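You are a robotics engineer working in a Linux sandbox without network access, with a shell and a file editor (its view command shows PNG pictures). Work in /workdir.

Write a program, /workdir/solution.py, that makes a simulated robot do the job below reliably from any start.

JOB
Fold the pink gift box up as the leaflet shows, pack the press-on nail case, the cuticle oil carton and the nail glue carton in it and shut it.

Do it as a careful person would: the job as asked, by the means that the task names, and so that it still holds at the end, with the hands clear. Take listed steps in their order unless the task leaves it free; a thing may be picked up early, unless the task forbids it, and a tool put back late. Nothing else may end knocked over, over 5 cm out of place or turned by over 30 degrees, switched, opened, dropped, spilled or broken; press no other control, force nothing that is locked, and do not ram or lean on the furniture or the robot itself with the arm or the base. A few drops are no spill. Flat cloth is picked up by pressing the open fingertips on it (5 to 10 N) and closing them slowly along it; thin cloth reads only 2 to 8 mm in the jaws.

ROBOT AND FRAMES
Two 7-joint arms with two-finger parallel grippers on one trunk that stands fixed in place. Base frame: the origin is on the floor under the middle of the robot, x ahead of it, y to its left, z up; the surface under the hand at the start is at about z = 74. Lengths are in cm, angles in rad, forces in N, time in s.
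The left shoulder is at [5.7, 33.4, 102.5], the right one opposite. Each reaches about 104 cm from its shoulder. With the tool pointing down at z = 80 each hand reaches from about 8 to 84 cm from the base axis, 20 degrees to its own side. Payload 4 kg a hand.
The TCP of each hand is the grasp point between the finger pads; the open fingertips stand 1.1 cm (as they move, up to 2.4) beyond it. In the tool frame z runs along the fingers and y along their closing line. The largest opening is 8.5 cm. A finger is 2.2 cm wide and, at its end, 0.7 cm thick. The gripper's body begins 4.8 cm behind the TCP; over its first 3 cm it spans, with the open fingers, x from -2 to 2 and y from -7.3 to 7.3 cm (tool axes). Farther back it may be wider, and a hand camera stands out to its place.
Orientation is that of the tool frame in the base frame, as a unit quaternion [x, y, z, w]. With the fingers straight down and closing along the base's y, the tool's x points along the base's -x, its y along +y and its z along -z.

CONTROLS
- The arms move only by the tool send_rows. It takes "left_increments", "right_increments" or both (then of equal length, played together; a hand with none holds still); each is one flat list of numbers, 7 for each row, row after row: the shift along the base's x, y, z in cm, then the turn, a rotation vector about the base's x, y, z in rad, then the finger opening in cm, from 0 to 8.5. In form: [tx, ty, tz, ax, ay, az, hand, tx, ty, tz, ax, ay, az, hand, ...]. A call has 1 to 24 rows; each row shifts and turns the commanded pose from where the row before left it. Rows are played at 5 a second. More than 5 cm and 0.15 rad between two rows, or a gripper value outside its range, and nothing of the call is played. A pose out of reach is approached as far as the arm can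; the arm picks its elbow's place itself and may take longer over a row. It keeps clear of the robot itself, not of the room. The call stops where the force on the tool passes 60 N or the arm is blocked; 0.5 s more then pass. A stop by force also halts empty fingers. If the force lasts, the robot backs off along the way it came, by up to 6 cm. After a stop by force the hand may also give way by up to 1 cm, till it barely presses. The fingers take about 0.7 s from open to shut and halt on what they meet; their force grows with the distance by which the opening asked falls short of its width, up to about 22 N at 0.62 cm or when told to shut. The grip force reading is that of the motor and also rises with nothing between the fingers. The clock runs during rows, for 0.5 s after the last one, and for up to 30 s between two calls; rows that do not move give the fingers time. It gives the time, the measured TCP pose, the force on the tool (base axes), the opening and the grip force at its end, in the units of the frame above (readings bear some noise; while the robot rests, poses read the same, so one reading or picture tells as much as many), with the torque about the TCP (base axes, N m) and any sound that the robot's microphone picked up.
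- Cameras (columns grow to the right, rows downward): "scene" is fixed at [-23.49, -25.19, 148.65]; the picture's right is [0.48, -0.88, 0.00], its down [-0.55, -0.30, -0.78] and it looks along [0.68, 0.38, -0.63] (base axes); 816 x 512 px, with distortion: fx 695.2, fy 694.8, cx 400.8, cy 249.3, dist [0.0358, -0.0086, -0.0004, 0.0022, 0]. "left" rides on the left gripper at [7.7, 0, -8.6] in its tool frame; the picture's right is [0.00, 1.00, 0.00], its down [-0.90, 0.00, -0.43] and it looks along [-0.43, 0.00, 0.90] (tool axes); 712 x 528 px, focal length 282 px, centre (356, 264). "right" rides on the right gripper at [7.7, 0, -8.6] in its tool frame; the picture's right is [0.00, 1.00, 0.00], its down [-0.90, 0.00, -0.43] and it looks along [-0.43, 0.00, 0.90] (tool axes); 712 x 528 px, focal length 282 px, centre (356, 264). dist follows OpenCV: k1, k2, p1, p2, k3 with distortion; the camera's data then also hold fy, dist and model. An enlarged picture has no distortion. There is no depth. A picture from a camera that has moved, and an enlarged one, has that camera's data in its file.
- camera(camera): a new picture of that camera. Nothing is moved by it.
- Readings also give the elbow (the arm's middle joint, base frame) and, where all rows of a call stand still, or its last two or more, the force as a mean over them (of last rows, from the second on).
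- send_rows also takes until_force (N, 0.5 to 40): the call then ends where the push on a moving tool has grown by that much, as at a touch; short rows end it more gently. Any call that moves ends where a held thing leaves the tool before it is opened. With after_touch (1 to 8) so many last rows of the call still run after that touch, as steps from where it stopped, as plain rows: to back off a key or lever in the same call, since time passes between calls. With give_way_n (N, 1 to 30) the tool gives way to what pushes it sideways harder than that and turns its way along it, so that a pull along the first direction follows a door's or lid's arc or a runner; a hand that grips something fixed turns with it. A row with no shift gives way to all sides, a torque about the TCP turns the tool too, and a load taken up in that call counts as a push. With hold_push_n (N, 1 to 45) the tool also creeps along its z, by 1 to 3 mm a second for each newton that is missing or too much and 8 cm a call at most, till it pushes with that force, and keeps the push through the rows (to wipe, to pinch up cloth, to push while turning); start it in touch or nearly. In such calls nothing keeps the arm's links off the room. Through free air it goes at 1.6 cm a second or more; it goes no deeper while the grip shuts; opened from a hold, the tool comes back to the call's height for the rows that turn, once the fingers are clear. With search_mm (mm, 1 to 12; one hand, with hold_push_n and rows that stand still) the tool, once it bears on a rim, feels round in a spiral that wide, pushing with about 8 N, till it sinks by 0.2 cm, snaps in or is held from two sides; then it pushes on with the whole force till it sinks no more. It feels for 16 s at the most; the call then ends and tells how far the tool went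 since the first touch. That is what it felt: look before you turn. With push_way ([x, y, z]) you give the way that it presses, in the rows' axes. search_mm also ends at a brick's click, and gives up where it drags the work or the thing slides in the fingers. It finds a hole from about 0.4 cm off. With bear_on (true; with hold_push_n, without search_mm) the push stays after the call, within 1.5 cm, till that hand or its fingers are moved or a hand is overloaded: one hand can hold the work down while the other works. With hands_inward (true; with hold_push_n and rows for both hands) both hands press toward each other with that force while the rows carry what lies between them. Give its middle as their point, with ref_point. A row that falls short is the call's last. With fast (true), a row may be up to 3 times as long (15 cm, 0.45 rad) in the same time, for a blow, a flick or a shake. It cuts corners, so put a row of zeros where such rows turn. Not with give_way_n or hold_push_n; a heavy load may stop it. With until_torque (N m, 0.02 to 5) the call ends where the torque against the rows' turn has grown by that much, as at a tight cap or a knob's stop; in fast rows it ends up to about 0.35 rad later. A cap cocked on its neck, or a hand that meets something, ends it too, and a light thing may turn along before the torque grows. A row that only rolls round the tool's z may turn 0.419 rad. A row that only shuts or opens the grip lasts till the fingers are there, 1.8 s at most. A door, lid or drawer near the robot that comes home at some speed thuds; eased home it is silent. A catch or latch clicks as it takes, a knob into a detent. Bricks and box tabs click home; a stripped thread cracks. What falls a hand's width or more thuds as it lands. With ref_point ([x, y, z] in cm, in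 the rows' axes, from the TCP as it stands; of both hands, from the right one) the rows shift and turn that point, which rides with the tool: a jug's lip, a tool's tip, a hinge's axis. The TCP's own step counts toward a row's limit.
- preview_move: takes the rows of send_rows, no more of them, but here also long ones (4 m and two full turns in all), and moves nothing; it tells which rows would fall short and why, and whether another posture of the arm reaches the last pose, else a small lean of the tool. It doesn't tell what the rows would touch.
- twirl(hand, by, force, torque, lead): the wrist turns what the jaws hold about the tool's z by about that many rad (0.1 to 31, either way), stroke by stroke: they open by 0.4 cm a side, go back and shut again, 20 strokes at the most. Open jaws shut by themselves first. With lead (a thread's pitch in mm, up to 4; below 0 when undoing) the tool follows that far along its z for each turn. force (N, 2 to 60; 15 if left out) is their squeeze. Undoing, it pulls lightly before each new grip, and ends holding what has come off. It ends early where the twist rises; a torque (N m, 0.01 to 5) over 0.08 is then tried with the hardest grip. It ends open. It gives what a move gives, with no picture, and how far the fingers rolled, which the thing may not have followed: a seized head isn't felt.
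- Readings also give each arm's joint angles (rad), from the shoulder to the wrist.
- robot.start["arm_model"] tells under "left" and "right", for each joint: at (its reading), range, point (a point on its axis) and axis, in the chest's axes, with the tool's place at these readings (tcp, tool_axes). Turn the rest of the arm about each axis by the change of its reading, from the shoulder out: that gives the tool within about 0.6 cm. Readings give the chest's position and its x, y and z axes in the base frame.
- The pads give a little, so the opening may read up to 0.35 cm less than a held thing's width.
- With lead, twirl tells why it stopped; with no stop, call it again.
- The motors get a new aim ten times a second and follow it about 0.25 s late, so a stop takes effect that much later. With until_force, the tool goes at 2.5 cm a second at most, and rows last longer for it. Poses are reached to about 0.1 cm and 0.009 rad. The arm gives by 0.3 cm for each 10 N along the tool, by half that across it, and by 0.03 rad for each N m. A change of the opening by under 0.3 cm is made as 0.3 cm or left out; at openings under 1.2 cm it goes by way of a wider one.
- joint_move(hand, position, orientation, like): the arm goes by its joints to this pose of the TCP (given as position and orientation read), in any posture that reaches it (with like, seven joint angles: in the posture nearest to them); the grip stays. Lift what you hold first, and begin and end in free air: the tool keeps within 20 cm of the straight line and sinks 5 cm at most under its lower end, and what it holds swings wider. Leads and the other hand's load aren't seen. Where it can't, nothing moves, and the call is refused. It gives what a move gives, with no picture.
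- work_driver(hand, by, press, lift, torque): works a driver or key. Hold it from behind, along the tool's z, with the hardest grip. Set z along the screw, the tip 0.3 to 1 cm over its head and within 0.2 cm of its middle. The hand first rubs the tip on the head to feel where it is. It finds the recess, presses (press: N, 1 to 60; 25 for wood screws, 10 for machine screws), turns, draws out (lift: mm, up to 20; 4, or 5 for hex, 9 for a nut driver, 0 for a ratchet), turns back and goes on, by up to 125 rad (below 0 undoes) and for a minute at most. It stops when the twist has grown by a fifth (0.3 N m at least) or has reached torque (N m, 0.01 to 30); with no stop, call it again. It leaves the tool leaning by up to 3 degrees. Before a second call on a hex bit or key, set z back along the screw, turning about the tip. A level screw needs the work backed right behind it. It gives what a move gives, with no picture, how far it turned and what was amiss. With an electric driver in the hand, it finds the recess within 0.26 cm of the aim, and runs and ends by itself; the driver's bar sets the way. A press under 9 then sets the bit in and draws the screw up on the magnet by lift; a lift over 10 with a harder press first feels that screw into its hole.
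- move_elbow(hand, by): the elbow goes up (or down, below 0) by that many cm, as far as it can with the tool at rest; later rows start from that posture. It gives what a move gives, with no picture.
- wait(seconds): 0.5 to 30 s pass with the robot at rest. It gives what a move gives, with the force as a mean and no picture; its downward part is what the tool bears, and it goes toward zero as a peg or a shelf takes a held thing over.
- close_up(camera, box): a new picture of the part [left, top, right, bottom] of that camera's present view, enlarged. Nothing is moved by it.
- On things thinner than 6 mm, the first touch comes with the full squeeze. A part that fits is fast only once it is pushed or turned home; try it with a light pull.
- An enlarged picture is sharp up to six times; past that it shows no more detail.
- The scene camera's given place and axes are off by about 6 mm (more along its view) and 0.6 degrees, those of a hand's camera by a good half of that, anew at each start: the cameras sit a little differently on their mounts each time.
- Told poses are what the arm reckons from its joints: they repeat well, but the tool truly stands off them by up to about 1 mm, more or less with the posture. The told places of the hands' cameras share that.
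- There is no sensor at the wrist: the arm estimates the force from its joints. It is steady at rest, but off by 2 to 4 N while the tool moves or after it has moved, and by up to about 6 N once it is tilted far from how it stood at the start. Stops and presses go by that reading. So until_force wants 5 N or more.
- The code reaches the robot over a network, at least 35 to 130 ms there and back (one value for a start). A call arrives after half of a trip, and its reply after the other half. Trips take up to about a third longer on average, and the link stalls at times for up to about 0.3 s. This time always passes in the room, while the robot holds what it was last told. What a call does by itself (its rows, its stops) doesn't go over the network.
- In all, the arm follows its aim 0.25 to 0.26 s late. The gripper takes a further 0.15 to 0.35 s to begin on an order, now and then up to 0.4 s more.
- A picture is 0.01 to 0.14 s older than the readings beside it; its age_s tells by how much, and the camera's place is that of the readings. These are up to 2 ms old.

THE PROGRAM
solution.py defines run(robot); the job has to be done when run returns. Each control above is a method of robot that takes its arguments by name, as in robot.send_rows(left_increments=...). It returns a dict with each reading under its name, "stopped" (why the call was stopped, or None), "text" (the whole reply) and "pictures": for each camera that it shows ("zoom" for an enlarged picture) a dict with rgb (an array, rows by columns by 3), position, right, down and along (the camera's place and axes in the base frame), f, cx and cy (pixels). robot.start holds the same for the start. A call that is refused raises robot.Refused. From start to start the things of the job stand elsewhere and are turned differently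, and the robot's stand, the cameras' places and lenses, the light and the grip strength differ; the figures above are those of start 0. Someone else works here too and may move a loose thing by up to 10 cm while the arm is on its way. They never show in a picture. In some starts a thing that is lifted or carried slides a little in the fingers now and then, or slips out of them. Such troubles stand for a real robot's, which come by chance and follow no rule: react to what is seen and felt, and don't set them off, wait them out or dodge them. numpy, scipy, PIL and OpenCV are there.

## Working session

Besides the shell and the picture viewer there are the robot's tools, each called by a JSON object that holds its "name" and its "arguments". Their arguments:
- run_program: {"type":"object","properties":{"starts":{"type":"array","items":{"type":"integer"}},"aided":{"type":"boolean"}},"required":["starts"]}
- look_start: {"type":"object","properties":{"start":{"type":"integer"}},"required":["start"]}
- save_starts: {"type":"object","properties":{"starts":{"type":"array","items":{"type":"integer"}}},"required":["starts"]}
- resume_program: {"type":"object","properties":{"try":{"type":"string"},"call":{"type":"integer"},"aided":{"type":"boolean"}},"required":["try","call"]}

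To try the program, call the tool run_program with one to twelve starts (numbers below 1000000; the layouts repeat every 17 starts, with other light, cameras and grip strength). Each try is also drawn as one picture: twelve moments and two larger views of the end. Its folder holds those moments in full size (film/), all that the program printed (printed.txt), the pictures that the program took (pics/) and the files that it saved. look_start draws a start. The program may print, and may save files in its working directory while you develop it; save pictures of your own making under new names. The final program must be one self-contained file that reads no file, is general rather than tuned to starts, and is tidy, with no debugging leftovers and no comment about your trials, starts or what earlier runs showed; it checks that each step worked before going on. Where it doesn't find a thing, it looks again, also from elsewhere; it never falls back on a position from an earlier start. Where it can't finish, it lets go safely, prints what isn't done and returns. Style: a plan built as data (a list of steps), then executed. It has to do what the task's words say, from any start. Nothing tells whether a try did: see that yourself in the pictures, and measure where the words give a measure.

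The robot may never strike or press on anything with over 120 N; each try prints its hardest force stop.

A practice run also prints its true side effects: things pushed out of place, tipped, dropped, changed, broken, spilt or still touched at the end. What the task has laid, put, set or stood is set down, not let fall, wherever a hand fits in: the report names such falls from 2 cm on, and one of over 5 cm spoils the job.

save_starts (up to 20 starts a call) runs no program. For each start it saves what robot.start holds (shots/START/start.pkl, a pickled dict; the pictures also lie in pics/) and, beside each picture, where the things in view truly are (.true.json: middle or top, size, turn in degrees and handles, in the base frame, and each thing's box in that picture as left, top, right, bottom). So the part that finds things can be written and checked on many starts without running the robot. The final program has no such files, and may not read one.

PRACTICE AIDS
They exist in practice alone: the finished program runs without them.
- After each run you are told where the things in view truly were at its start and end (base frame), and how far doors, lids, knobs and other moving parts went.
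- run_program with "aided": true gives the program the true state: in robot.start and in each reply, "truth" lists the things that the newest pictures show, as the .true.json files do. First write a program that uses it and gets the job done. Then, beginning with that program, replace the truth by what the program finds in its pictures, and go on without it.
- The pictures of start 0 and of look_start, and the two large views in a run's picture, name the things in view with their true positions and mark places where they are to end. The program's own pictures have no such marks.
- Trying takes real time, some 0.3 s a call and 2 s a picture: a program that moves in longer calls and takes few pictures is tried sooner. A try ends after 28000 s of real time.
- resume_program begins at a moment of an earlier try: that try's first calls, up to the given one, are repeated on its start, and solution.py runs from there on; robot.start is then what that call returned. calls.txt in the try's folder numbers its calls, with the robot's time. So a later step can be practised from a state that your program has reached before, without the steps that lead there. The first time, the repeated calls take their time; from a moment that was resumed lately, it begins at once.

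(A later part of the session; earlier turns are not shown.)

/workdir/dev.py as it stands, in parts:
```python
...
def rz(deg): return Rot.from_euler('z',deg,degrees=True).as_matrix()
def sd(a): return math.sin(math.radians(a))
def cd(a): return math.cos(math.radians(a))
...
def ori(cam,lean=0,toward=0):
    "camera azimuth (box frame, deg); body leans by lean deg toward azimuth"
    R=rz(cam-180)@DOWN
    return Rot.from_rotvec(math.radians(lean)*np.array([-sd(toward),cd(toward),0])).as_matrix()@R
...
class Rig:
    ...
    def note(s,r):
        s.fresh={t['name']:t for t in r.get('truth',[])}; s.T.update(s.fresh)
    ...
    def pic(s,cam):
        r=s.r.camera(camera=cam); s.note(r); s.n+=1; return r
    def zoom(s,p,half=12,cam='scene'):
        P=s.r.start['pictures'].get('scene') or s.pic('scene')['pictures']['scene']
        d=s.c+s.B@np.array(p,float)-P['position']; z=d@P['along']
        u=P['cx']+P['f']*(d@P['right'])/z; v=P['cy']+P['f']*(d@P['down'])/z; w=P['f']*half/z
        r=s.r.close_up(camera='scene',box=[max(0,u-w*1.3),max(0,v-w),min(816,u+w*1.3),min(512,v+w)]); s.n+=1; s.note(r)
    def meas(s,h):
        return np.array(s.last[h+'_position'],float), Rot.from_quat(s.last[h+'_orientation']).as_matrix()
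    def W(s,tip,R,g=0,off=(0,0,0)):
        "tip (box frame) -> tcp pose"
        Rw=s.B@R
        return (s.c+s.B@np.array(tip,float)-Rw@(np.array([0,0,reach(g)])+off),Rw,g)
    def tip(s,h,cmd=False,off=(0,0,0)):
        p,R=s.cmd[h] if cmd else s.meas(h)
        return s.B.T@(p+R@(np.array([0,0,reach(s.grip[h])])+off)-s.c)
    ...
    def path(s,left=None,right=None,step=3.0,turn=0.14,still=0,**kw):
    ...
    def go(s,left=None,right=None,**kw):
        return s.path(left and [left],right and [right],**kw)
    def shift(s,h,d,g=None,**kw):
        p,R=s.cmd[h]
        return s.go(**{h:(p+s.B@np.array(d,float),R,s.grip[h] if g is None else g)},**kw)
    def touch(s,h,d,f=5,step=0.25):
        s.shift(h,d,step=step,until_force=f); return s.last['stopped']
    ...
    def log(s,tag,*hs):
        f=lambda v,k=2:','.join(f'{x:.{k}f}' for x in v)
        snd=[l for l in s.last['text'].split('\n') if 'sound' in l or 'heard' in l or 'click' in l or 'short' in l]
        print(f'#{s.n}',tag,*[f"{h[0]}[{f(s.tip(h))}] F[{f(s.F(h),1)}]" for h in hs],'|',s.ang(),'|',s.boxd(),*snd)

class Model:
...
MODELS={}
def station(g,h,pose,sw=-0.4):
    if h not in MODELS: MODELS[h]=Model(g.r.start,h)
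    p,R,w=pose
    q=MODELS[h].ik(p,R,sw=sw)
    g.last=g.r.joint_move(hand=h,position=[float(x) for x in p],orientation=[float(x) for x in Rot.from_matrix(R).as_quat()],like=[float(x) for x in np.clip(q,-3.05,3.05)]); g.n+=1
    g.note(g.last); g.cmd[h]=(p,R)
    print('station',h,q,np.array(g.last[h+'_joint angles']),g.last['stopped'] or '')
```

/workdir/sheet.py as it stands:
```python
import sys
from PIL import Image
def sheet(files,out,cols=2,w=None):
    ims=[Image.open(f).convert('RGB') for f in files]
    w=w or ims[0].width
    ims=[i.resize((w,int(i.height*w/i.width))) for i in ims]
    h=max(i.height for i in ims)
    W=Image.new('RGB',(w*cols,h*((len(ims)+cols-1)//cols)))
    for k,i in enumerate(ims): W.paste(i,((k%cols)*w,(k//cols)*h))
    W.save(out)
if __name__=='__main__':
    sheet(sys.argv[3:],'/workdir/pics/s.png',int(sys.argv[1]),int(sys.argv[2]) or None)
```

View /workdir/start0/pics/000_scene.png

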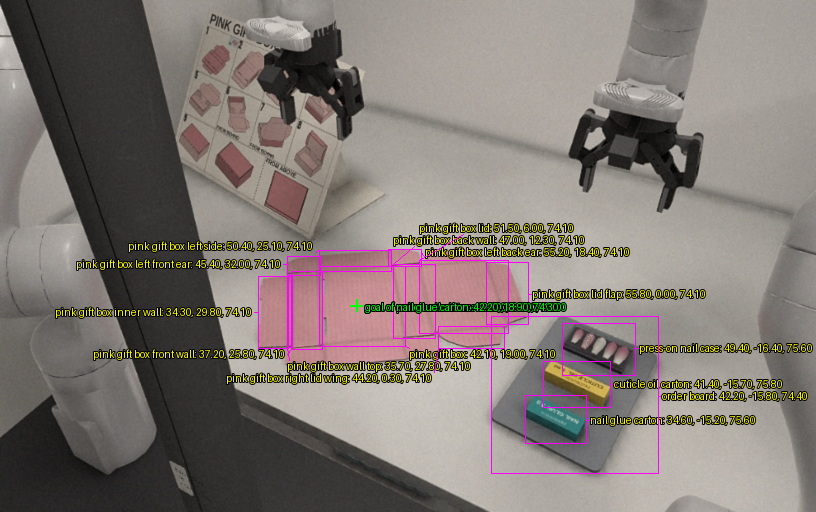

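```bash
cd /workdir; ls runs; ls runs/013_start11/pics | head -30; ls pics; f=$(ls runs/013_start11/pics/*zoom.png | head -2); python sheet.py 2 0 $f; for x in $f; do cat ${x%.png}.json; echo; done
```

```text
002_start1
003_start3
004_start3
005_start11
006_start11
007_start11
008_start11
009_start11
010_start11
011_start11
012_start11
013_start11
013_start14
000_left.json
000_left.png
000_right.json
000_right.png
000_scene.json
000_scene.png
006_zoom.json
006_zoom.png
010_zoom.json
010_zoom.png
014_scene.json
014_scene.png
064_zoom.json
064_zoom.png
all0.png
all1.png
s.png
top.png
{"position": [42.03, 25.09, 96.03], "right": [1.0, -0.004, 0.0019], "down": [-0.0019, -0.0025, 1.0], "along": [-0.004, -1.0, -0.0025], "f": 627.7, "cx": 356.0, "cy": 264.0, "age_s": 0.1}
{"position": [42.02, 25.09, 96.03], "right": [1.0, -0.004, 0.0019], "down": [-0.0019, -0.0025, 1.0], "along": [-0.004, -1.0, -0.0025], "f": 627.7, "cx": 356.0, "cy": 264.0, "age_s": 0.105}
```

View /workdir/pics/s.png

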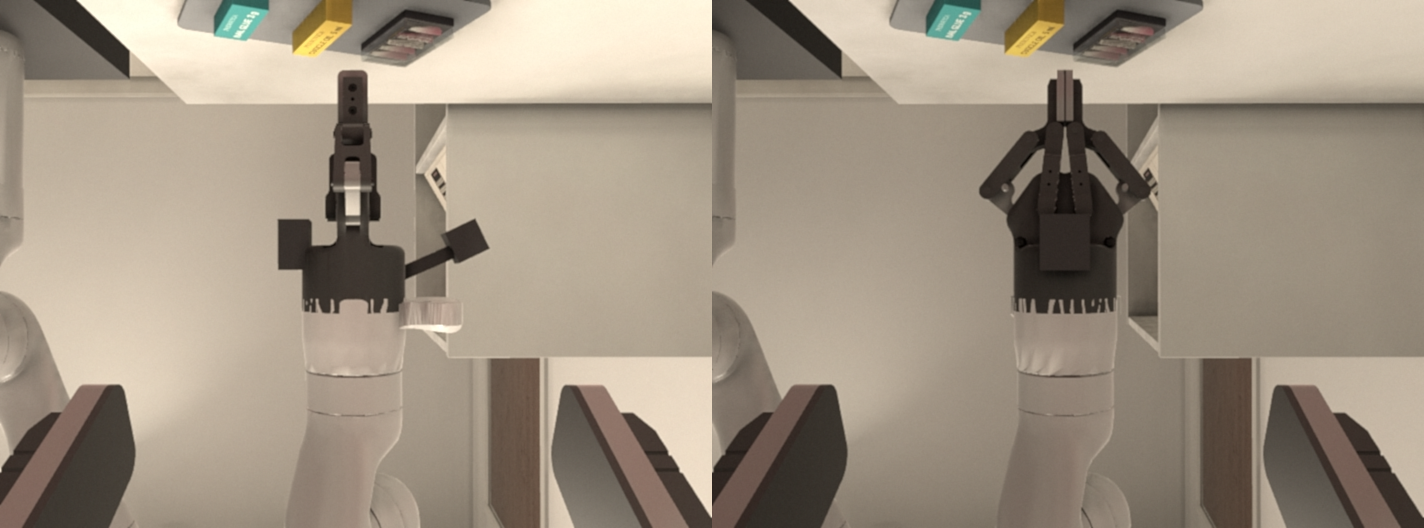

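```bash
cd /workdir; ls runs/002_start1/pics runs/003_start3/pics runs/004_start3/pics | grep png; cat shots/11/pics/000_scene.true.json | head -c 6000
```

```text
000_left.png
000_right.png
000_scene.png
001_zoom.png
002_zoom.png
003_zoom.png
004_zoom.png
005_zoom.png
006_zoom.png
000_left.png
000_right.png
000_scene.png
002_left.png
004_zoom.png
006_zoom.png
009_zoom.png
011_zoom.png
000_left.png
000_right.png
000_scene.png
006_zoom.png
011_zoom.png
015_zoom.png
020_zoom.png
025_zoom.png
029_zoom.png
030_left.png
031_right.png
{"time_s": 0.0, "things": [{"name": "pink gift box", "centre": [37.3, 3.8, 74.1], "size": [16.3, 12.3, 0.3], "yaw": -98.0, "tilt": 0, "foot_top_z": [74.0, 74.3], "box": [301, 232, 426, 345]}, {"name": "press-on nail case", "centre": [46.6, -30.1, 75.6], "size": [4.8, 8.8, 1.7], "yaw": 156.0, "tilt": 0, "foot_top_z": [74.8, 76.5], "box": [548, 290, 610, 351]}, {"name": "pink gift box inside", "top": [37.5, 3.8, 74.3], "size": [13.6, 8.6], "yaw": -98.0}, {"name": "cuticle oil carton", "centre": [39.3, -26.8, 75.8], "size": [8.4, 2.2, 2.0], "yaw": 66.0, "tilt": 0, "foot_top_z": [74.8, 76.8], "box": [519, 327, 569, 378]}, {"name": "nail glue carton", "centre": [33.1, -24.0, 75.6], "size": [7.0, 2.8, 1.7], "yaw": 66.0, "tilt": 0, "foot_top_z": [74.8, 76.5], "box": [490, 358, 535, 404]}, {"name": "pink gift box left lid wing", "centre": [54.8, 10.7, 74.1], "handles": [[55.9, 11.7, 74.1]], "moves": "turns", "axis": [0.99, -0.14, 0.0], "pivot": [54.3, 9.2, 74.1], "now": 0.0, "shut_open": [90.0, 0.0], "box": [356, 161, 394, 210]}, {"name": "pink gift box lid", "centre": [53.3, 1.6, 74.1], "moves": "turns", "axis": [-0.14, -0.99, 0.0], "pivot": [47.6, 2.4, 74.1], "now": -0.0, "shut_open": [90.0, 0.0], "box": [361, 162, 472, 260]}, {"name": "pink gift box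 left back ear", "centre": [46.9, 12.9, 74.1], "handles": [[48.6, 11.7, 74.1]], "moves": "turns", "axis": [-0.14, -0.99, 0.0], "pivot": [44.5, 13.3, 74.1], "now": 0.0, "shut_open": [90.0, 0.0], "box": [323, 201, 358, 232]}, {"name": "pink gift box back wall", "centre": [45.5, 2.7, 74.1], "moves": "turns", "axis": [-0.14, -0.99, 0.0], "pivot": [43.4, 3.0, 74.1], "now": -0.0, "shut_open": [90.0, 0.0], "box": [344, 211, 439, 282]}, {"name": "pink gift box lid flap", "centre": [60.5, 0.5, 74.1], "handles": [[61.5, 0.4, 74.1]], "moves": "turns", "axis": [-0.14, -0.99, 0.0], "pivot": [58.8, 0.8, 74.1], "now": 0.0, "shut_open": [90.0, 0.0], "box": [399, 151, 474, 206]}, {"name": "pink gift box right lid wing", "centre": [52.2, -7.7, 74.1], "handles": [[53.0, -8.9, 74.1]], "moves": "turns", "axis": [-0.99, 0.14, 0.0], "pivot": [52.2, -6.1, 74.1], "now": 0.0, "shut_open": [90.0, 0.0], "box": [439, 211, 483, 259]}, {"name": "pink gift box left side", "centre": [38.7, 14.0, 74.1], "moves": "turns", "axis": [0.99, -0.14, 0.0], "pivot": [38.4, 11.9, 74.1], "now": 0.0, "shut_open": [90.0, 0.0], "box": [282, 221, 342, 290]}, {"name": "pink gift box right back ear", "centre": [44.0, -7.5, 74.1], "handles": [[45.9, -7.4, 74.1]], "moves": "turns", "axis": [-0.14, -0.99, 0.0], "pivot": [41.6, -7.3, 74.1], "now": 0.0, "shut_open": [90.0, 0.0], "box": [426, 261, 456, 297]}, {"name": "pink gift box right side", "centre": [35.8, -6.4, 74.1], "moves": "turns", "axis": [-0.99, 0.14, 0.0], "pivot": [36.1, -4.3, 74.1], "now": 0.0, "shut_open": [90.0, 0.0], "box": [386, 284, 447, 358]}, {"name": "pink gift box left front ear", "centre": [30.3, 15.2, 74.1], "handles": [[28.1, 14.6, 74.1]], "moves": "turns", "axis": [0.14, 0.99, 0.0], "pivot": [33.0, 14.9, 74.1], "now": -0.0, "shut_open": [90.0, 0.0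], "box": [268, 276, 301, 317]}, {"name": "pink gift box front wall", "centre": [29.0, 5.0, 74.1], "moves": "turns", "axis": [0.14, 0.99, 0.0], "pivot": [31.2, 4.7, 74.1], "now": -0.0, "shut_open": [90.0, 0.0], "box": [286, 291, 384, 369]}]}
```

```bash
cd /workdir; python sheet.py 2 800 runs/003_start3/pics/004_zoom.png runs/003_start3/pics/006_zoom.png runs/003_start3/pics/009_zoom.png runs/003_start3/pics/011_zoom.png
```

```text
(no output)
```

View /workdir/pics/s.png

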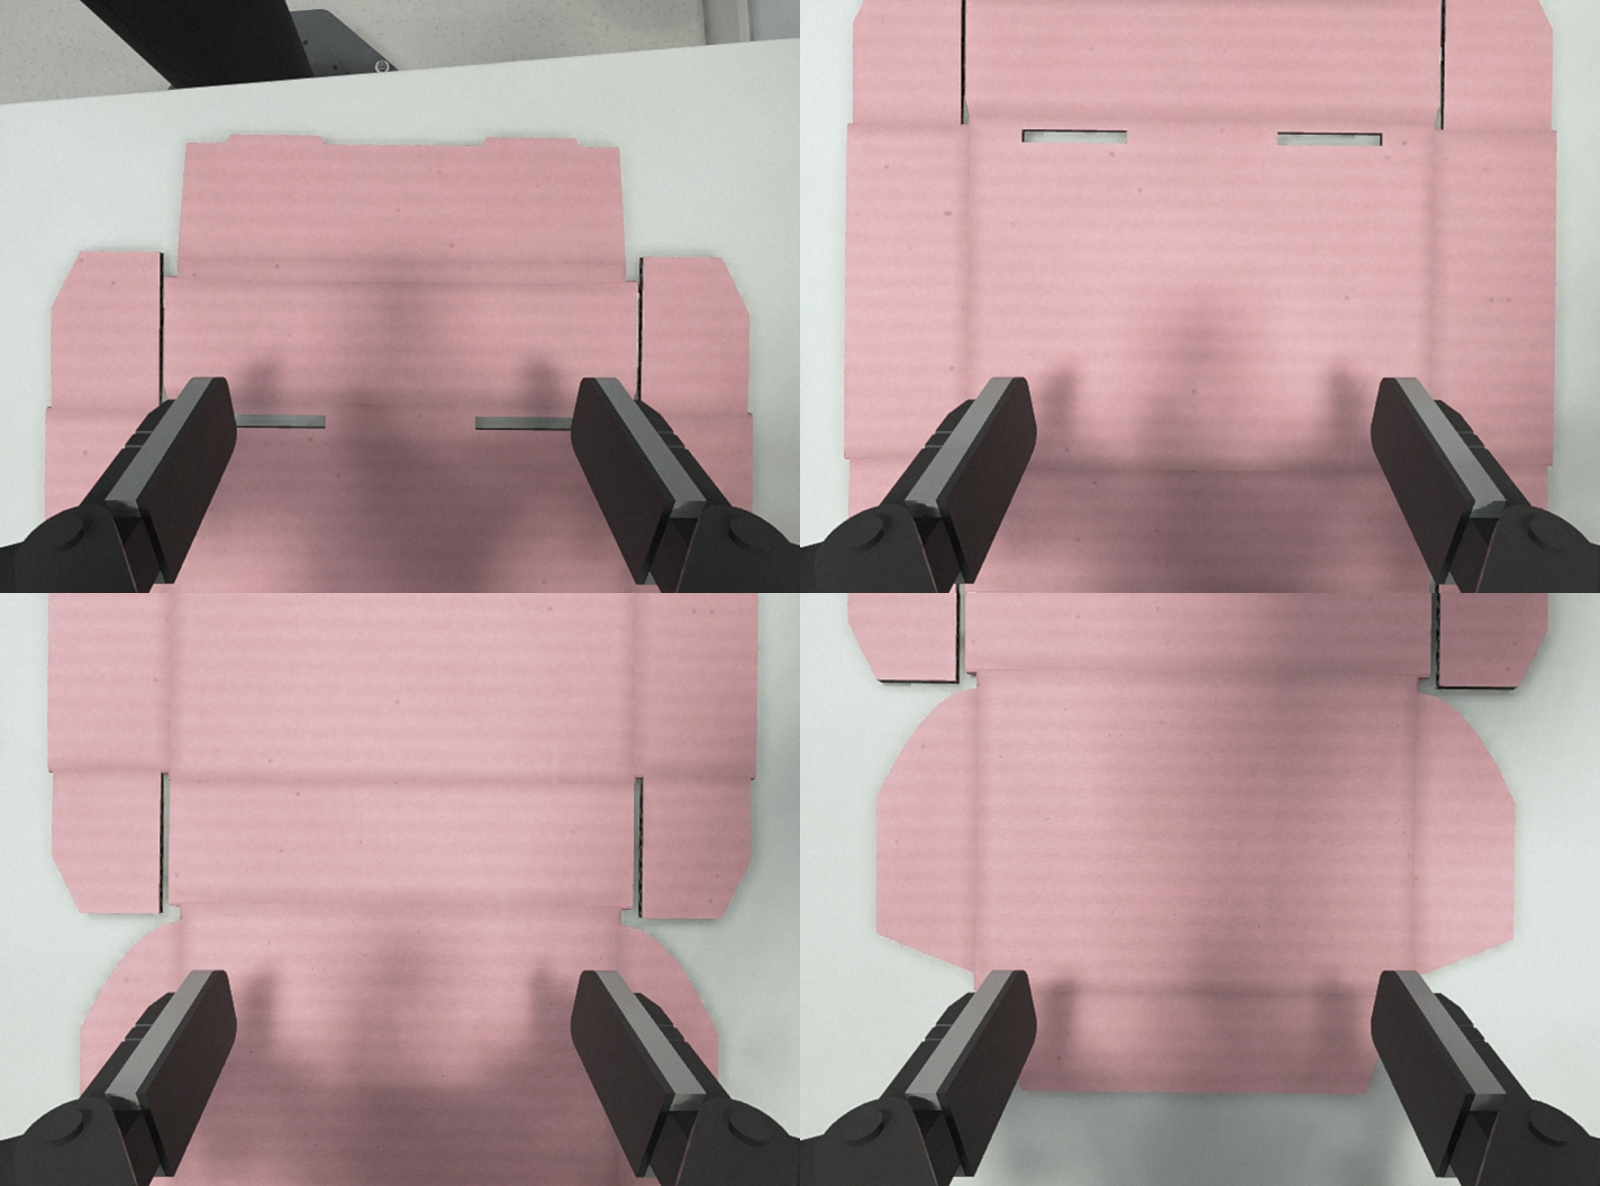

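```bash
cd /workdir; python sheet.py 3 530 runs/002_start1/pics/00[1-6]_zoom.png
```

```text
(no output)
```

View /workdir/pics/s.png

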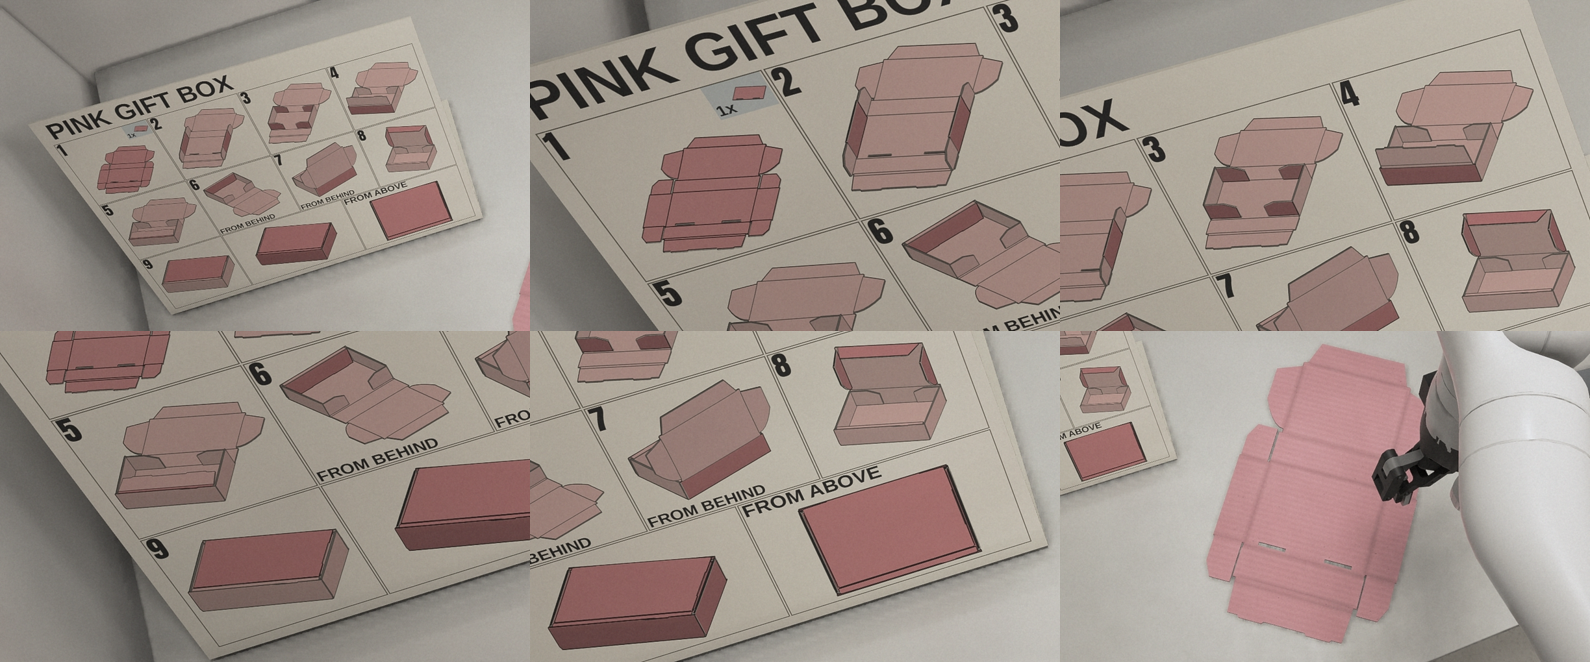

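```bash
cd /workdir; python - <<'E'
import re
s=open('dev.py').read()
s=s.replace("if h not in MODELS: MODELS[h]=Model(g.r.start,h)","if h not in MODELS: MODELS[h]=Model(g.r.start if 'arm_model' in g.r.start else pickle.load(open('/workdir/shots/11/start.pkl','rb')),h)")
s=s.replace("    print('station',h,q,np.array(g.last[h+'_joint angles']),g.last['stopped'] or '')","    if g.last['stopped']: print('station',h,q,np.array(g.last[h+'_joint angles']),g.last['stopped'] or '')")
open('dev.py','w').write(s)
E
cat > solution.py <<'E'
from sys import path; path.insert(0,'/workdir')
from dev import *
def run(robot):
    g=Rig(robot)
    R=ori(90)
    station(g,'left',g.W([0,4,15],R,8.5),sw=-0.2)
    g.go(left=g.W([0,4,1.5],R,8.5))
    g.touch('left',[0,0,-2]); g.pic('scene'); g.log('touch','left')
    g.shift('left',[0,0,-0.5]); g.log('press','left')
    p,Rw=g.cmd['left']
    g.go(left=(p+[3,-4,0],rz(54)@Rw,8.5),step=1,turn=0.08); g.pic('scene'); g.log('moved','left')
    g.go(left=(p+[6,-4,0],rz(54)@Rw,8.5),step=1,turn=0.08); g.pic('scene'); g.log('moved','left')
    g.shift('left',[0,0,10]); g.pic('scene'); g.log('up','left')
    print(g.last['text'][:1500])
E
```

```text
(no output)
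```

{"name": "run_program", "arguments": {"starts": [0], "aided": true}}

```text
start 0: the program ran to its end; ended at 17 s after 11 calls; force stops 0; side effects: none; picture: runs/014_start0/film.png
truly, at the start (base frame, cm): pink gift box middle [42.1, 19.0, 74.1], turned -144.0 degrees; press-on nail case middle [49.4, -16.4, 75.6], turned 175.0 degrees; pink gift box inside top [42.2, 18.9, 74.3], turned -144.0 degrees; cuticle oil carton middle [41.4, -15.7, 75.8], turned 85.0 degrees; nail glue carton middle [34.6, -15.2, 75.6], turned 85.0 degrees; pink gift box left front ear middle [45.4, 32.0, 74.1], turned to -0.0 degrees (shut 90.0, open 0.0); pink gift box left side middle [50.4, 25.1, 74.1], turned to 0.0 degrees (shut 90.0, open 0.0); order board middle [42.2, -15.8, 74.4], turned 85.0 degrees; pink gift box front wall middle [37.2, 25.8, 74.1], turned to -0.0 degrees (shut 90.0, open 0.0); pink gift box wall top middle [35.7, 27.8, 74.1], turned to -0.0 degrees (shut 90.0, open 0.0); pink gift box inner wall middle [34.3, 29.8, 74.1], turned to -0.0 degrees (shut 90.0, open 0.0); pink gift box left back ear middle [55.2, 18.4, 74.1], turned to 0.0 degrees (shut 90.0, open 0.0); pink gift box lid flap middle [55.8, 0.0, 74.1], turned to 0.0 degrees (shut 90.0, open 0.0); pink gift box right lid wing middle [44.2, 0.3, 74.1], turned to 0.0 degrees (shut 90.0, open 0.0); pink gift box back wall middle [47.0, 12.3, 74.1], turned to -0.0 degrees (shut 90.0, open 0.0); pink gift box lid middle [51.5, 6.0, 74.1], turned to -0.0 degrees (shut 90.0, open 0.0)
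truly, at the end (base frame, cm): pink gift box middle [44.3, 15.8, 74.1], turned -131.0 degrees; press-on nail case middle [49.4, -16.4, 75.6], turned 175.0 degrees; pink gift box inside top [44.4, 15.7, 74.3], turned -131.0 degrees; cuticle oil carton middle [41.4, -15.7, 75.8], turned 85.0 degrees; nail glue carton middle [34.6, -15.2, 75.6], turned 85.0 degrees; pink gift box back wall middle [50.6, 10.3, 74.1], turned to -0.0 degrees (shut 90.0, open 0.0); pink gift box lid middle [56.5, 5.2, 74.2], turned to 0.0 degrees (shut 90.0, open 0.0); pink gift box left back ear middle [57.3, 18.1, 74.2], turned to 0.2 degrees (shut 90.0, open 0.0); pink gift box right back ear middle [43.8, 2.6, 74.2], turned to 0.3 degrees (shut 90.0, open 0.0); pink gift box left side middle [51.0, 23.6, 74.2], turned to 0.2 degrees (shut 90.0, open 0.0); pink gift box left lid wing middle [62.8, 12.1, 74.2], turned to 0.0 degrees (shut 90.0, open 0.0); pink gift box right side middle [37.5, 8.0, 74.2], turned to 0.4 degrees (shut 90.0, open 0.0); pink gift box right lid wing middle [50.6, -2.0, 74.2], turned to 0.1 degrees (shut 90.0, open 0.0); pink gift box front wall middle [38.0, 21.2, 74.2], turned to 0.1 degrees (shut 90.0, open 0.0); pink gift box lid flap middle [62.0, 0.4, 74.2], turned to -0.0 degrees (shut 90.0, open 0.0); pink gift box wall top middle [36.1, 22.8, 74.2], turned to 0.0 degrees (shut 90.0, open 0.0)
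truly, parts that move: pink gift box left front ear turns from 90 (shut) to 0 (open) degrees: -0 at the start, -0 to -0 on the way, -0 at the end; pink gift box left side turns from 90 (shut) to 0 (open) degrees: 0 at the start, 0 to 0.2 on the way, 0.2 at the end; pink gift box front wall turns from 90 (shut) to 0 (open) degrees: -0 at the start, -0 to 0.1 on the way, 0.1 at the end; pink gift box wall top turns from 90 (shut) to 0 (open) degrees: -0 at the start, -0 to -0 on the way, 0 at the end; pink gift box inner wall turns from 90 (shut) to 0 (open) degrees: -0 at the start, -0 to -0 on the way, -0 at the end; pink gift box left back ear turns from 90 (shut) to 0 (open) degrees: 0 at the start, 0 to 0.2 on the way, 0.2 at the end; pink gift box lid flap turns from 90 (shut) to 0 (open) degrees: 0 at the start, 0 to 0 on the way, -0 at the end; pink gift box right lid wing turns from 90 (shut) to 0 (open) degrees: 0 at the start, 0 to 0.1 on the way, 0.1 at the end
#4 touch l[-0.03,4.01,0.26] F[-0.3,1.2,3.3] |  | box 0.0,0.0,0.1,0 t0
#5 press l[-0.03,4.01,0.23] F[1.0,-1.3,13.5] |  | box 0.0,0.0,0.1,0 t0
#7 moved l[-0.26,9.00,0.24] F[0.3,-2.8,8.5] |  | box 2.0,2.5,0.1,13 t0
#9 moved l[-2.43,10.73,0.21] F[5.0,-1.9,9.7] |  | box 0.1,3.9,0.1,13 t0
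#11 up l[-2.54,10.72,9.80] F[0.4,1.3,0.0] |  | box 0.1,3.9,0.1,13 t0
t: 17.1
left_position: [50.45, 11.82, 84.89]
left_orientation: [1.0, 0.0, 0.002, -0.001]
left_wrist_force: [0.4, -1.3, 0.0]
left_moment: [0.19, -0.02, -0.01]
left_grip_width: 8.53
left_grip_force: 0.1
left_joint angles: [0.538, 0.642, 0.145, 1.635, -0.11, 0.871, -0.349]
left_elbow: [27.99, 20.49, 136.11]
right_position: [52.32, -14.55, 100.1]
right_orientation: [-0.001, 1.0, -0.001, 0.0]
right_wrist_force: [0.3, 0.3, -0.4]
right_moment: [0.02, -0.07, 0.04]
right_grip_width: 8.53
right_grip_force: 0.1
right_joint angles: [0.019, 0.562, -0.616, 1.347, 0.323, 1.333, 2.505]
right_elbow: [28.09, -33.2, 138.29]
left joints allow a turn about the tool's z of: [4.363, -3.491]
chest position: [-0.0, 0.0, 102.49]
chest axes: [[1.0, 0.0, 0.0], [0.0, 1.0, 0.0], [0.0, 0.0, 1.0]]
```

```bash
cd /workdir; cat > lay.py <<'E'
import json,numpy as np,cv2,math,sys
half=np.array([(0,-15.4),(7.55,-15.4),(7.75,-10.46),(8.3,-10.46),(8.45,-11.3),(11.3,-11.3),(12.3,-9.3),(12.42,-5.8),(12.42,5.8),(12.3,8.7),(11.3,10.7),(7.7,10.7),(9.3,11.6),(11.2,14.9),(11.2,19.8),(7.7,21.3),(7.5,21.72),(6,25.2),(0,25.2)])
out=np.vstack([half,half[::-1]*[-1,1]])
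S=3.6;W,H=400,290
im=np.full((H*5,W*4,3),255,np.uint8)
for s in range(17):
    T={}
    for c in ('scene','left','right'):
        for t in json.load(open(f'shots/{s}/pics/000_{c}.true.json'))['things']: T[t['name']]=t
    o=np.array([(s%4)*W+W/2+20,(s//4)*H+H+30])
    px=lambda P:(o+np.c_[-P[:,1],-P[:,0]]*S).astype(np.int32)
    def poly(t,pts,col):
        a=math.radians(t['yaw']);R=np.array([[math.cos(a),-math.sin(a)],[math.sin(a),math.cos(a)]])
        cv2.polylines(im,[px(pts@R.T+t['centre'][:2])],True,col,1,cv2.LINE_AA)
    for n,t in T.items():
        if n=='pink gift box': poly(t,out,(160,60,230)); poly(t,np.array([(-8.15,-6.15),(8.15,-6.15),(8.15,6.15),(-8.15,6.15)]),(160,60,230)); b=t
        elif 'size' in t and 'centre' in t: poly(t,np.array([(-1,-1),(1,-1),(1,1),(-1,1)])*np.array(t['size'][:2])/2,(0,0,0))
    cv2.line(im,*map(tuple,px(np.array([[20,0],[80,0.]]))),(200,200,200))
    cv2.line(im,*map(tuple,px(np.array([[50,-45],[50,50.]]))),(200,200,200))
    cv2.putText(im,f"{s}: {b['centre'][:2]} {b['yaw']}",((s%4)*W+5,(s//4)*H+H-8),0,0.5,(0,0,0))
    cv2.rectangle(im,((s%4)*W,(s//4)*H),((s%4+1)*W,(s//4+1)*H),(0,0,0))
cv2.imwrite('pics/s.png',im)
E
python lay.py
```

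```text
(no output)
```

View /workdir/pics/s.png

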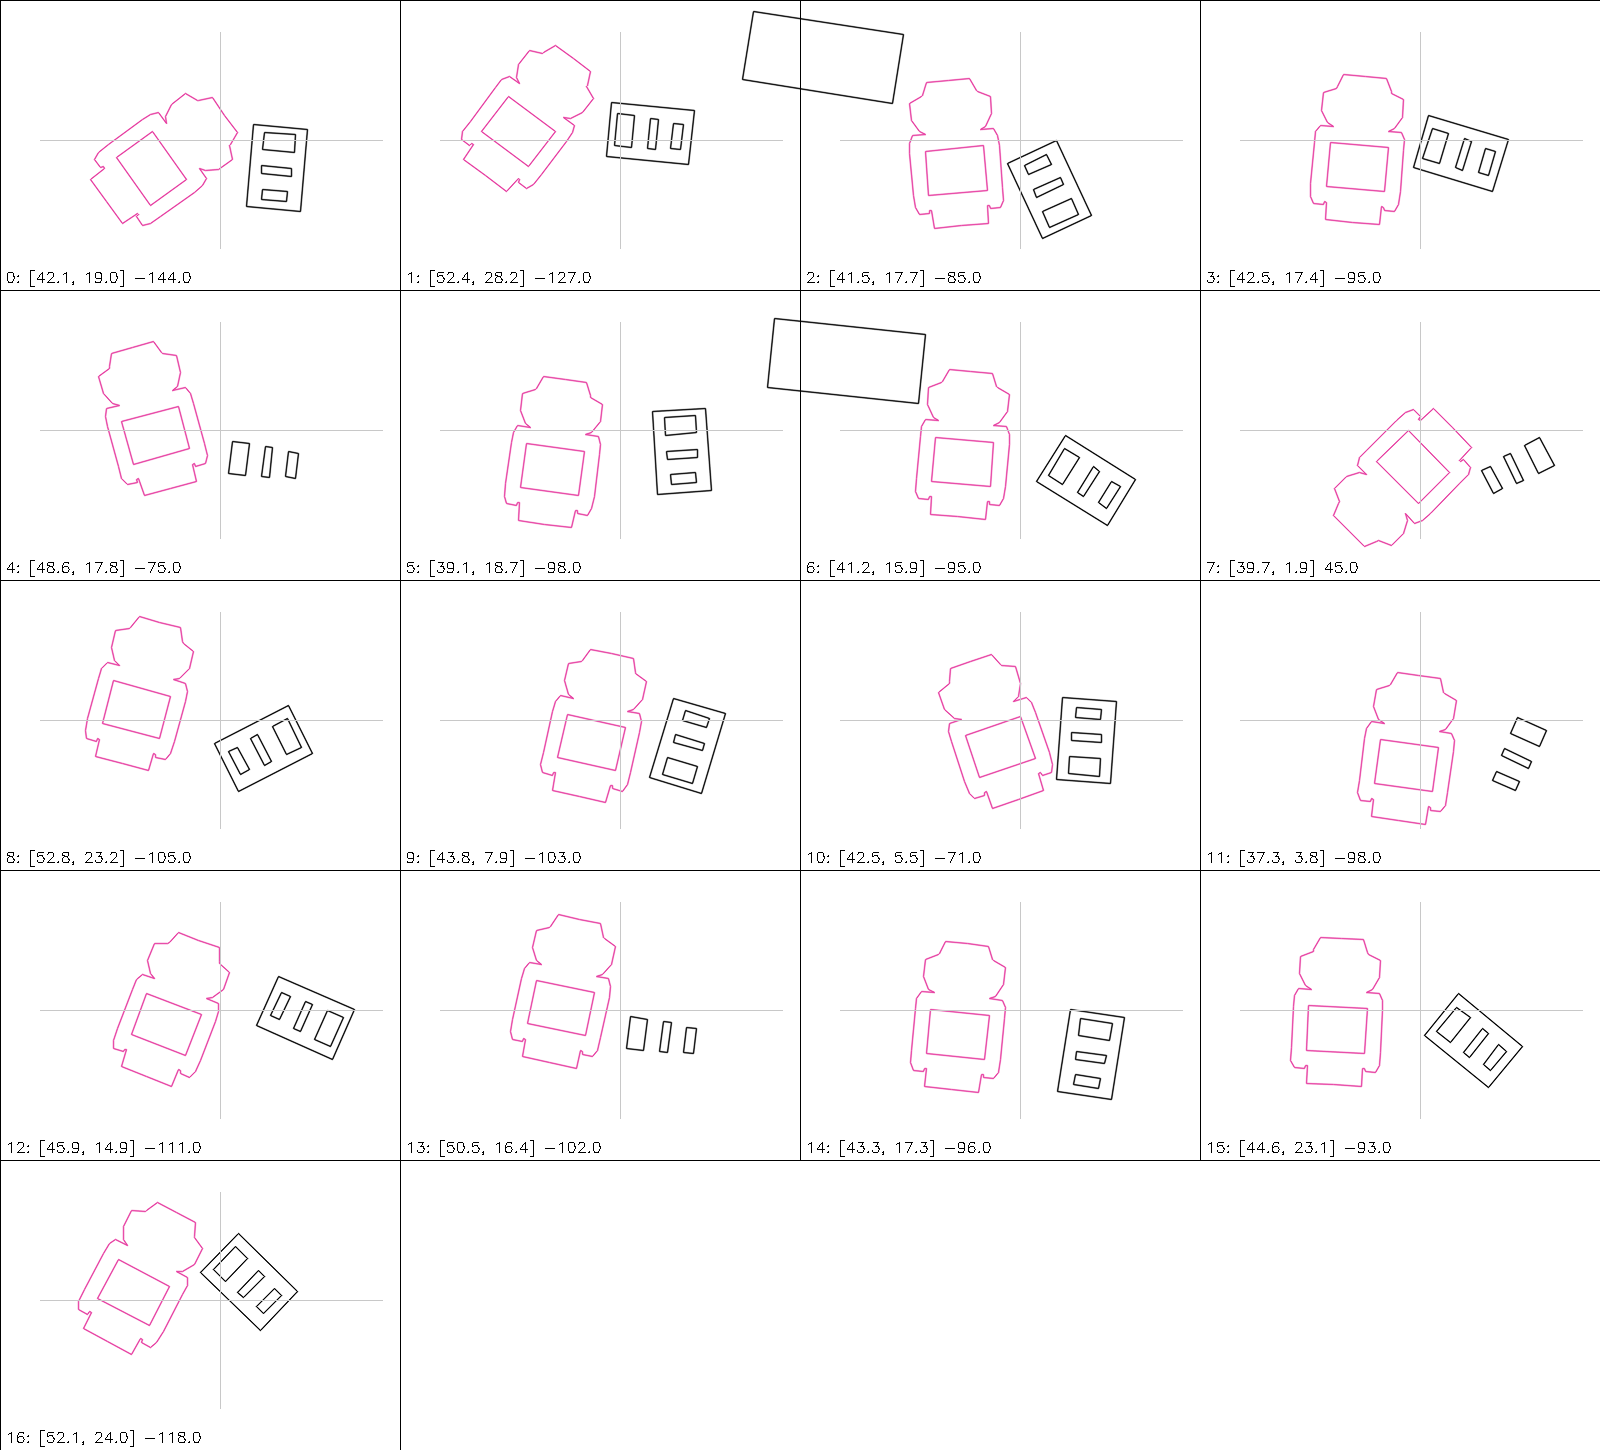

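```bash
cd /workdir; cat > proto.py <<'E'
from dev import *
HAND={1:'right',-1:'left'}
def az(s,a): return a if s>0 else 180-a
def O(s,cam,lean=0,toward=0): return ori(az(s,cam),lean,az(s,toward))
def M(s,p): return [s*p[0],p[1],p[2]]
def sync(g,h): g.cmd[h]=g.meas(h)
def wait(g,t): g.last=g.r.wait(seconds=t); g.n+=1; g.note(g.last)
def hold(g,s,p,lean=25,press=1.1):
    "hand s presses the floor at p (true box coords)"
    h=HAND[s]; H=O(s,0,lean,0)
    g.go(**{h:g.W([p[0],p[1],7],H)}); g.go(**{h:g.W([p[0],p[1],1.3],H)})
    g.touch(h,[0,0,-2]); g.shift(h,[0,0,-press])
def unhold(g,s,up=8):
    h=HAND[s]; g.shift(h,[0,0,up],step=1.5); sync(g,h)
def home(g):
    for s in (1,-1):
        station(g,HAND[s],g.W(M(s,[13,0,14]),O(s,0,10,0)),sw=-0.4 if s>0 else -0.1)
    g.go(left=g.cmd['left'][:2]+(0,),right=g.cmd['right'][:2]+(0,),still=3)
def side(g,s,top=138):
    h=HAND[s]; R=O(s,0); off=(-1.1,0,0)
    P=lambda p,R=R:g.W(M(s,p),R,0,off)
    go=lambda poses,**k:g.path(**{h:poses},**k)
    go([P([13.3,0,7]),P([13.3,0,1])]); g.touch(h,[0,0,-2]); z0=g.tip(h,off=off)[2]
    hold(g,-s,[0,0])
    L=3.6
    go([P([13.3,0,z0-0.1])],step=0.5); go([P([8.15+L,0,z0-0.1])],step=0.3,still=1); g.log('push',h)
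    go([P([8.15+L*cd(a),0,z0+L*sd(a)]) for a in range(4,41,4)]+[P([8.15+(L+0.1)*cd(a),0,z0+(L+0.1)*sd(a)]) for a in range(45,71,5)]); g.log('a70',h)
    R2=O(s,0,15,0)
    at=lambda a,r=3.2:P([8.15+r*cd(a)+0.15*sd(a),0,0.15+r*sd(a)-0.15*cd(a)+0.3*max(0,a-100)/70],R2)
    go([P([12.5,0,3.4]),at(25)]+[at(a) for a in np.linspace(35,top,12)],still=2); wait(g,3); g.log('over',h)
    go([at(a) for a in np.linspace(top,60,6)]+[P([12,0,8],R2)]); g.log('side done',h); sync(g,h)
def ear(g,s,e,top=148):
    "e=-1 front, +1 back"
    h=HAND[s]; lean=12; R=O(s,0,lean,0); zt=1.6
    def at(a,r=3.3,gap=0):
        u=np.array([-sd(a),e*cd(a)]); n=np.array([cd(a),e*sd(a)])
        hinge=np.array([8.15+0.1,e*5.8])
        sup=max(1.1*abs(n[0])+1.27*abs(n[1])-n[0]*(z-zt)*math.tan(math.radians(lean)) for z in (zt+0.7,4.3))
        c=hinge+r*u+n*(0.15+sup+gap)
        return g.W(M(s,[c[0],c[1],zt]),R)
    go=lambda poses,**k:g.path(**{h:poses},**k)
    up=lambda P,d=6:(P[0]+[0,0,d],P[1],P[2])
    go([up(at(0,gap=1.3)),at(0,gap=1.3)]+[at(a) for a in np.linspace(0,top,14)],still=2); wait(g,3); g.log('ear over',h)
    go([at(a) for a in np.linspace(top,65,6)]+[up(at(65))]); g.log('ear done',h); sync(g,h)
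def fpt(al,be,r,t=0.15):
    d=lambda a:np.array([-cd(a),sd(a)])
    return np.array([-6.15,0.15])+4.31*d(al)+0.69*d(al+be/2)+r*d(al+be)+t*np.array([-sd(al+be),-cd(al+be)])
E
cat > solution.py <<'E'
from sys import path; path.insert(0,'/workdir')
from proto import *
def run(robot):
    g=Rig(robot)
    home(g); g.pic('scene')
    side(g,-1); unhold(g,1); g.go(left=g.W([-13,0,14],O(-1,0,10,0)),right=g.W([13,0,14],O(1,0,10,0))); g.pic('scene'); g.log('left side')
    side(g,1); g.zoom([0,0,2])
    ear(g,1,-1); ear(g,1,1); unhold(g,-1); g.go(left=g.W([-13,0,14],O(-1,0,10,0)),right=g.W([13,0,14],O(1,0,10,0))); g.zoom([0,0,2]); g.log('right ears')
    hold(g,1,[1,0]); ear(g,-1,-1); ear(g,-1,1); unhold(g,1); g.go(left=g.W([-13,0,14],O(-1,0,10,0)),right=g.W([13,0,14],O(1,0,10,0))); g.zoom([0,0,2]); g.log('left ears')
E
```

```text
(no output)
```

{"name": "run_program", "arguments": {"starts": [11], "aided": true}}

```text
start 11: the program ran to its end; ended at 128 s after 56 calls; force stops 0; side effects: none; picture: runs/015_start11/film.png
truly, at the start (base frame, cm): pink gift box middle [37.3, 3.8, 74.1], turned -98.0 degrees; press-on nail case middle [46.6, -30.1, 75.6], turned 156.0 degrees; pink gift box inside top [37.5, 3.8, 74.3], turned -98.0 degrees; cuticle oil carton middle [39.3, -26.8, 75.8], turned 66.0 degrees; nail glue carton middle [33.1, -24.0, 75.6], turned 66.0 degrees; pink gift box left lid wing middle [54.8, 10.7, 74.1], turned to 0.0 degrees (shut 90.0, open 0.0); pink gift box lid middle [53.3, 1.6, 74.1], turned to -0.0 degrees (shut 90.0, open 0.0); pink gift box left back ear middle [46.9, 12.9, 74.1], turned to 0.0 degrees (shut 90.0, open 0.0); pink gift box back wall middle [45.5, 2.7, 74.1], turned to -0.0 degrees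 (shut 90.0, open 0.0); pink gift box lid flap middle [60.5, 0.5, 74.1], turned to 0.0 degrees (shut 90.0, open 0.0); pink gift box right lid wing middle [52.2, -7.7, 74.1], turned to 0.0 degrees (shut 90.0, open 0.0); pink gift box left side middle [38.7, 14.0, 74.1], turned to 0.0 degrees (shut 90.0, open 0.0); pink gift box right back ear middle [44.0, -7.5, 74.1], turned to 0.0 degrees (shut 90.0, open 0.0); pink gift box right side middle [35.8, -6.4, 74.1], turned to 0.0 degrees (shut 90.0, open 0.0); pink gift box left front ear middle [30.3, 15.2, 74.1], turned to -0.0 degrees (shut 90.0, open 0.0); pink gift box front wall middle [29.0, 5.0, 74.1], turned to -0.0 degrees (shut 90.0, open 0.0)
truly, at the end (base frame, cm): pink gift box middle [37.4, 3.9, 74.1], turned -98.0 degrees; press-on nail case middle [46.6, -30.1, 75.6], turned 156.0 degrees; pink gift box inside top [37.6, 3.9, 74.3], turned -98.0 degrees; cuticle oil carton middle [39.3, -26.8, 75.8], turned 66.0 degrees; nail glue carton middle [33.1, -24.0, 75.6], turned 66.0 degrees; pink gift box left side middle [38.7, 12.6, 76.2], turned to 71.8 degrees (shut 90.0, open 0.0); pink gift box right side middle [36.2, -4.9, 76.2], turned to 71.1 degrees (shut 90.0, open 0.0); pink gift box left back ear middle [44.7, 9.5, 76.9], turned to 76.8 degrees (shut 90.0, open 0.0); pink gift box left front ear middle [31.9, 11.1, 77.0], turned to 75.1 degrees (shut 90.0, open 0.0); pink gift box right back ear middle [42.8, -3.5, 76.9], turned to 77.2 degrees (shut 90.0, open 0.0); pink gift box right front ear middle [30.2, -1.5, 77.0], turned to 76.6 degrees (shut 90.0, open 0.0); pink gift box front wall middle [29.2, 5.1, 74.2], turned to 0.0 degrees (shut 90.0, open 0.0); pink gift box back wall middle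 [45.7, 2.7, 74.2], turned to 0.0 degrees (shut 90.0, open 0.0); pink gift box left lid wing middle [55.0, 10.8, 74.2], turned to -0.0 degrees (shut 90.0, open 0.0); pink gift box right lid wing middle [52.4, -7.6, 74.2], turned to 0.0 degrees (shut 90.0, open 0.0); pink gift box wall top middle [26.7, 5.4, 74.2], turned to -0.0 degrees (shut 90.0, open 0.0)
truly, parts that move: pink gift box left lid wing turns from 90 (shut) to 0 (open) degrees: 0 at the start, 0 to 0 on the way, -0 at the end; pink gift box lid turns from 90 (shut) to 0 (open) degrees: -0 at the start, -0.1 to -0 on the way, -0.1 at the end; pink gift box left back ear turns from 90 (shut) to 0 (open) degrees: 0 at the start, 0 to 133.9 on the way, 76.8 at the end; pink gift box back wall turns from 90 (shut) to 0 (open) degrees: -0 at the start, -0 to 0.2 on the way, 0 at the end; pink gift box lid flap turns from 90 (shut) to 0 (open) degrees: 0 at the start, 0 to 0 on the way, 0 at the end; pink gift box right lid wing turns from 90 (shut) to 0 (open) degrees: 0 at the start, 0 to 0 on the way, 0 at the end; pink gift box left side turns from 90 (shut) to 0 (open) degrees: 0 at the start, 0 to 133.1 on the way, 71.8 at the end; pink gift box right back ear turns from 90 (shut) to 0 (open) degrees: 0 at the start, 0 to 135 on the way, 77.2 at the end
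#12 push l[-13.56,-0.11,-0.02] F[-11.1,-0.2,3.8] |  | box 0.0,0.0,0.1,0 t0
#13 a70 l[-10.60,-0.06,3.46] F[-2.6,0.6,1.2] | Ls=73 | box 0.1,0.0,0.1,0 t0
#15 over l[-6.91,-0.08,2.42] F[-2.2,0.5,1.4] | Ls=133 | box 0.0,0.0,0.1,0 t0
#16 side done l[-13.07,-0.08,7.76] F[1.7,1.1,-0.9] | Ls=76 | box 0.0,0.0,0.1,0 t0
#19 left side | Ls=76 | box 0.0,0.0,0.1,0 t0
#27 push r[13.58,-0.07,0.03] F[13.2,-0.7,6.2] | Ls=76 | box 0.0,0.0,0.1,0 t0
#28 a70 r[10.75,-0.09,3.47] F[6.1,-0.8,2.0] | Ls=76 Rs=71 | box 0.0,0.0,0.1,0 t0
#30 over r[7.09,0.03,2.30] F[4.2,-0.2,1.2] | Ls=76 Rs=132 | box -0.1,0.1,0.1,0 t0
#31 side done r[13.10,0.01,7.73] F[0.2,0.7,0.5] | Ls=76 Rs=75 | box -0.1,0.1,0.1,0 t0
#34 ear over r[4.54,-4.21,1.61] F[0.5,-0.4,2.0] | Ls=76 Rs=75 Rfe=134 | box -0.1,0.1,0.1,0 t0
#35 ear done r[5.97,-8.79,7.63] F[0.9,-1.4,0.9] | Ls=76 Rs=71 Rfe=77 | box -0.1,0.1,0.1,0 t0
#38 ear over r[4.56,4.23,1.58] F[1.3,0.1,2.0] | Ls=76 Rs=75 Rfe=77 Rbe=135 | box -0.1,0.1,0.1,0 t0
#39 ear done r[6.05,8.80,7.63] F[2.3,0.7,-0.4] | Ls=76 Rs=71 Rfe=77 Rbe=77 | box -0.0,0.1,0.1,0 t0
#42 right ears | Ls=76 Rs=71 Rfe=77 Rbe=77 | box -0.0,0.1,0.1,0 t0
#48 ear over l[-4.53,-4.23,1.65] F[1.6,0.3,1.1] | Ls=76 Rs=71 Lfe=132 Rfe=77 Rbe=77 | box -0.1,0.1,0.1,0 t0
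#49 ear done l[-5.90,-8.81,7.64] F[1.4,1.4,0.7] | Ls=72 Rs=71 Lfe=75 Rfe=77 Rbe=77 | box -0.1,0.1,0.1,0 t0
#52 ear over l[-4.64,4.24,1.66] F[1.0,1.8,1.2] | Ls=76 Rs=71 Lfe=75 Rfe=77 Lbe=134 Rbe=77 | box -0.1,0.2,0.1,0 t0
#53 ear done l[-6.02,8.74,7.62] F[0.4,-0.6,0.3] | Ls=72 Rs=71 Lfe=75 Rfe=77 Lbe=77 Rbe=77 | box -0.1,0.2,0.1,0 t0
#56 left ears | Ls=72 Rs=71 Lfe=75 Rfe=77 Lbe=77 Rbe=77 | box -0.1,0.1,0.1,0 t0
```

```bash
cd /workdir; python sheet.py 2 700 $(ls runs/015_start11/pics/*zoom.png | tail -2); tail -5 runs/015_start11/calls.txt
```

```text
52 122.1 s wait
53 124.4 s send_rows
54 126.2 s send_rows
55 127.7 s send_rows
56 127.8 s close_up
```

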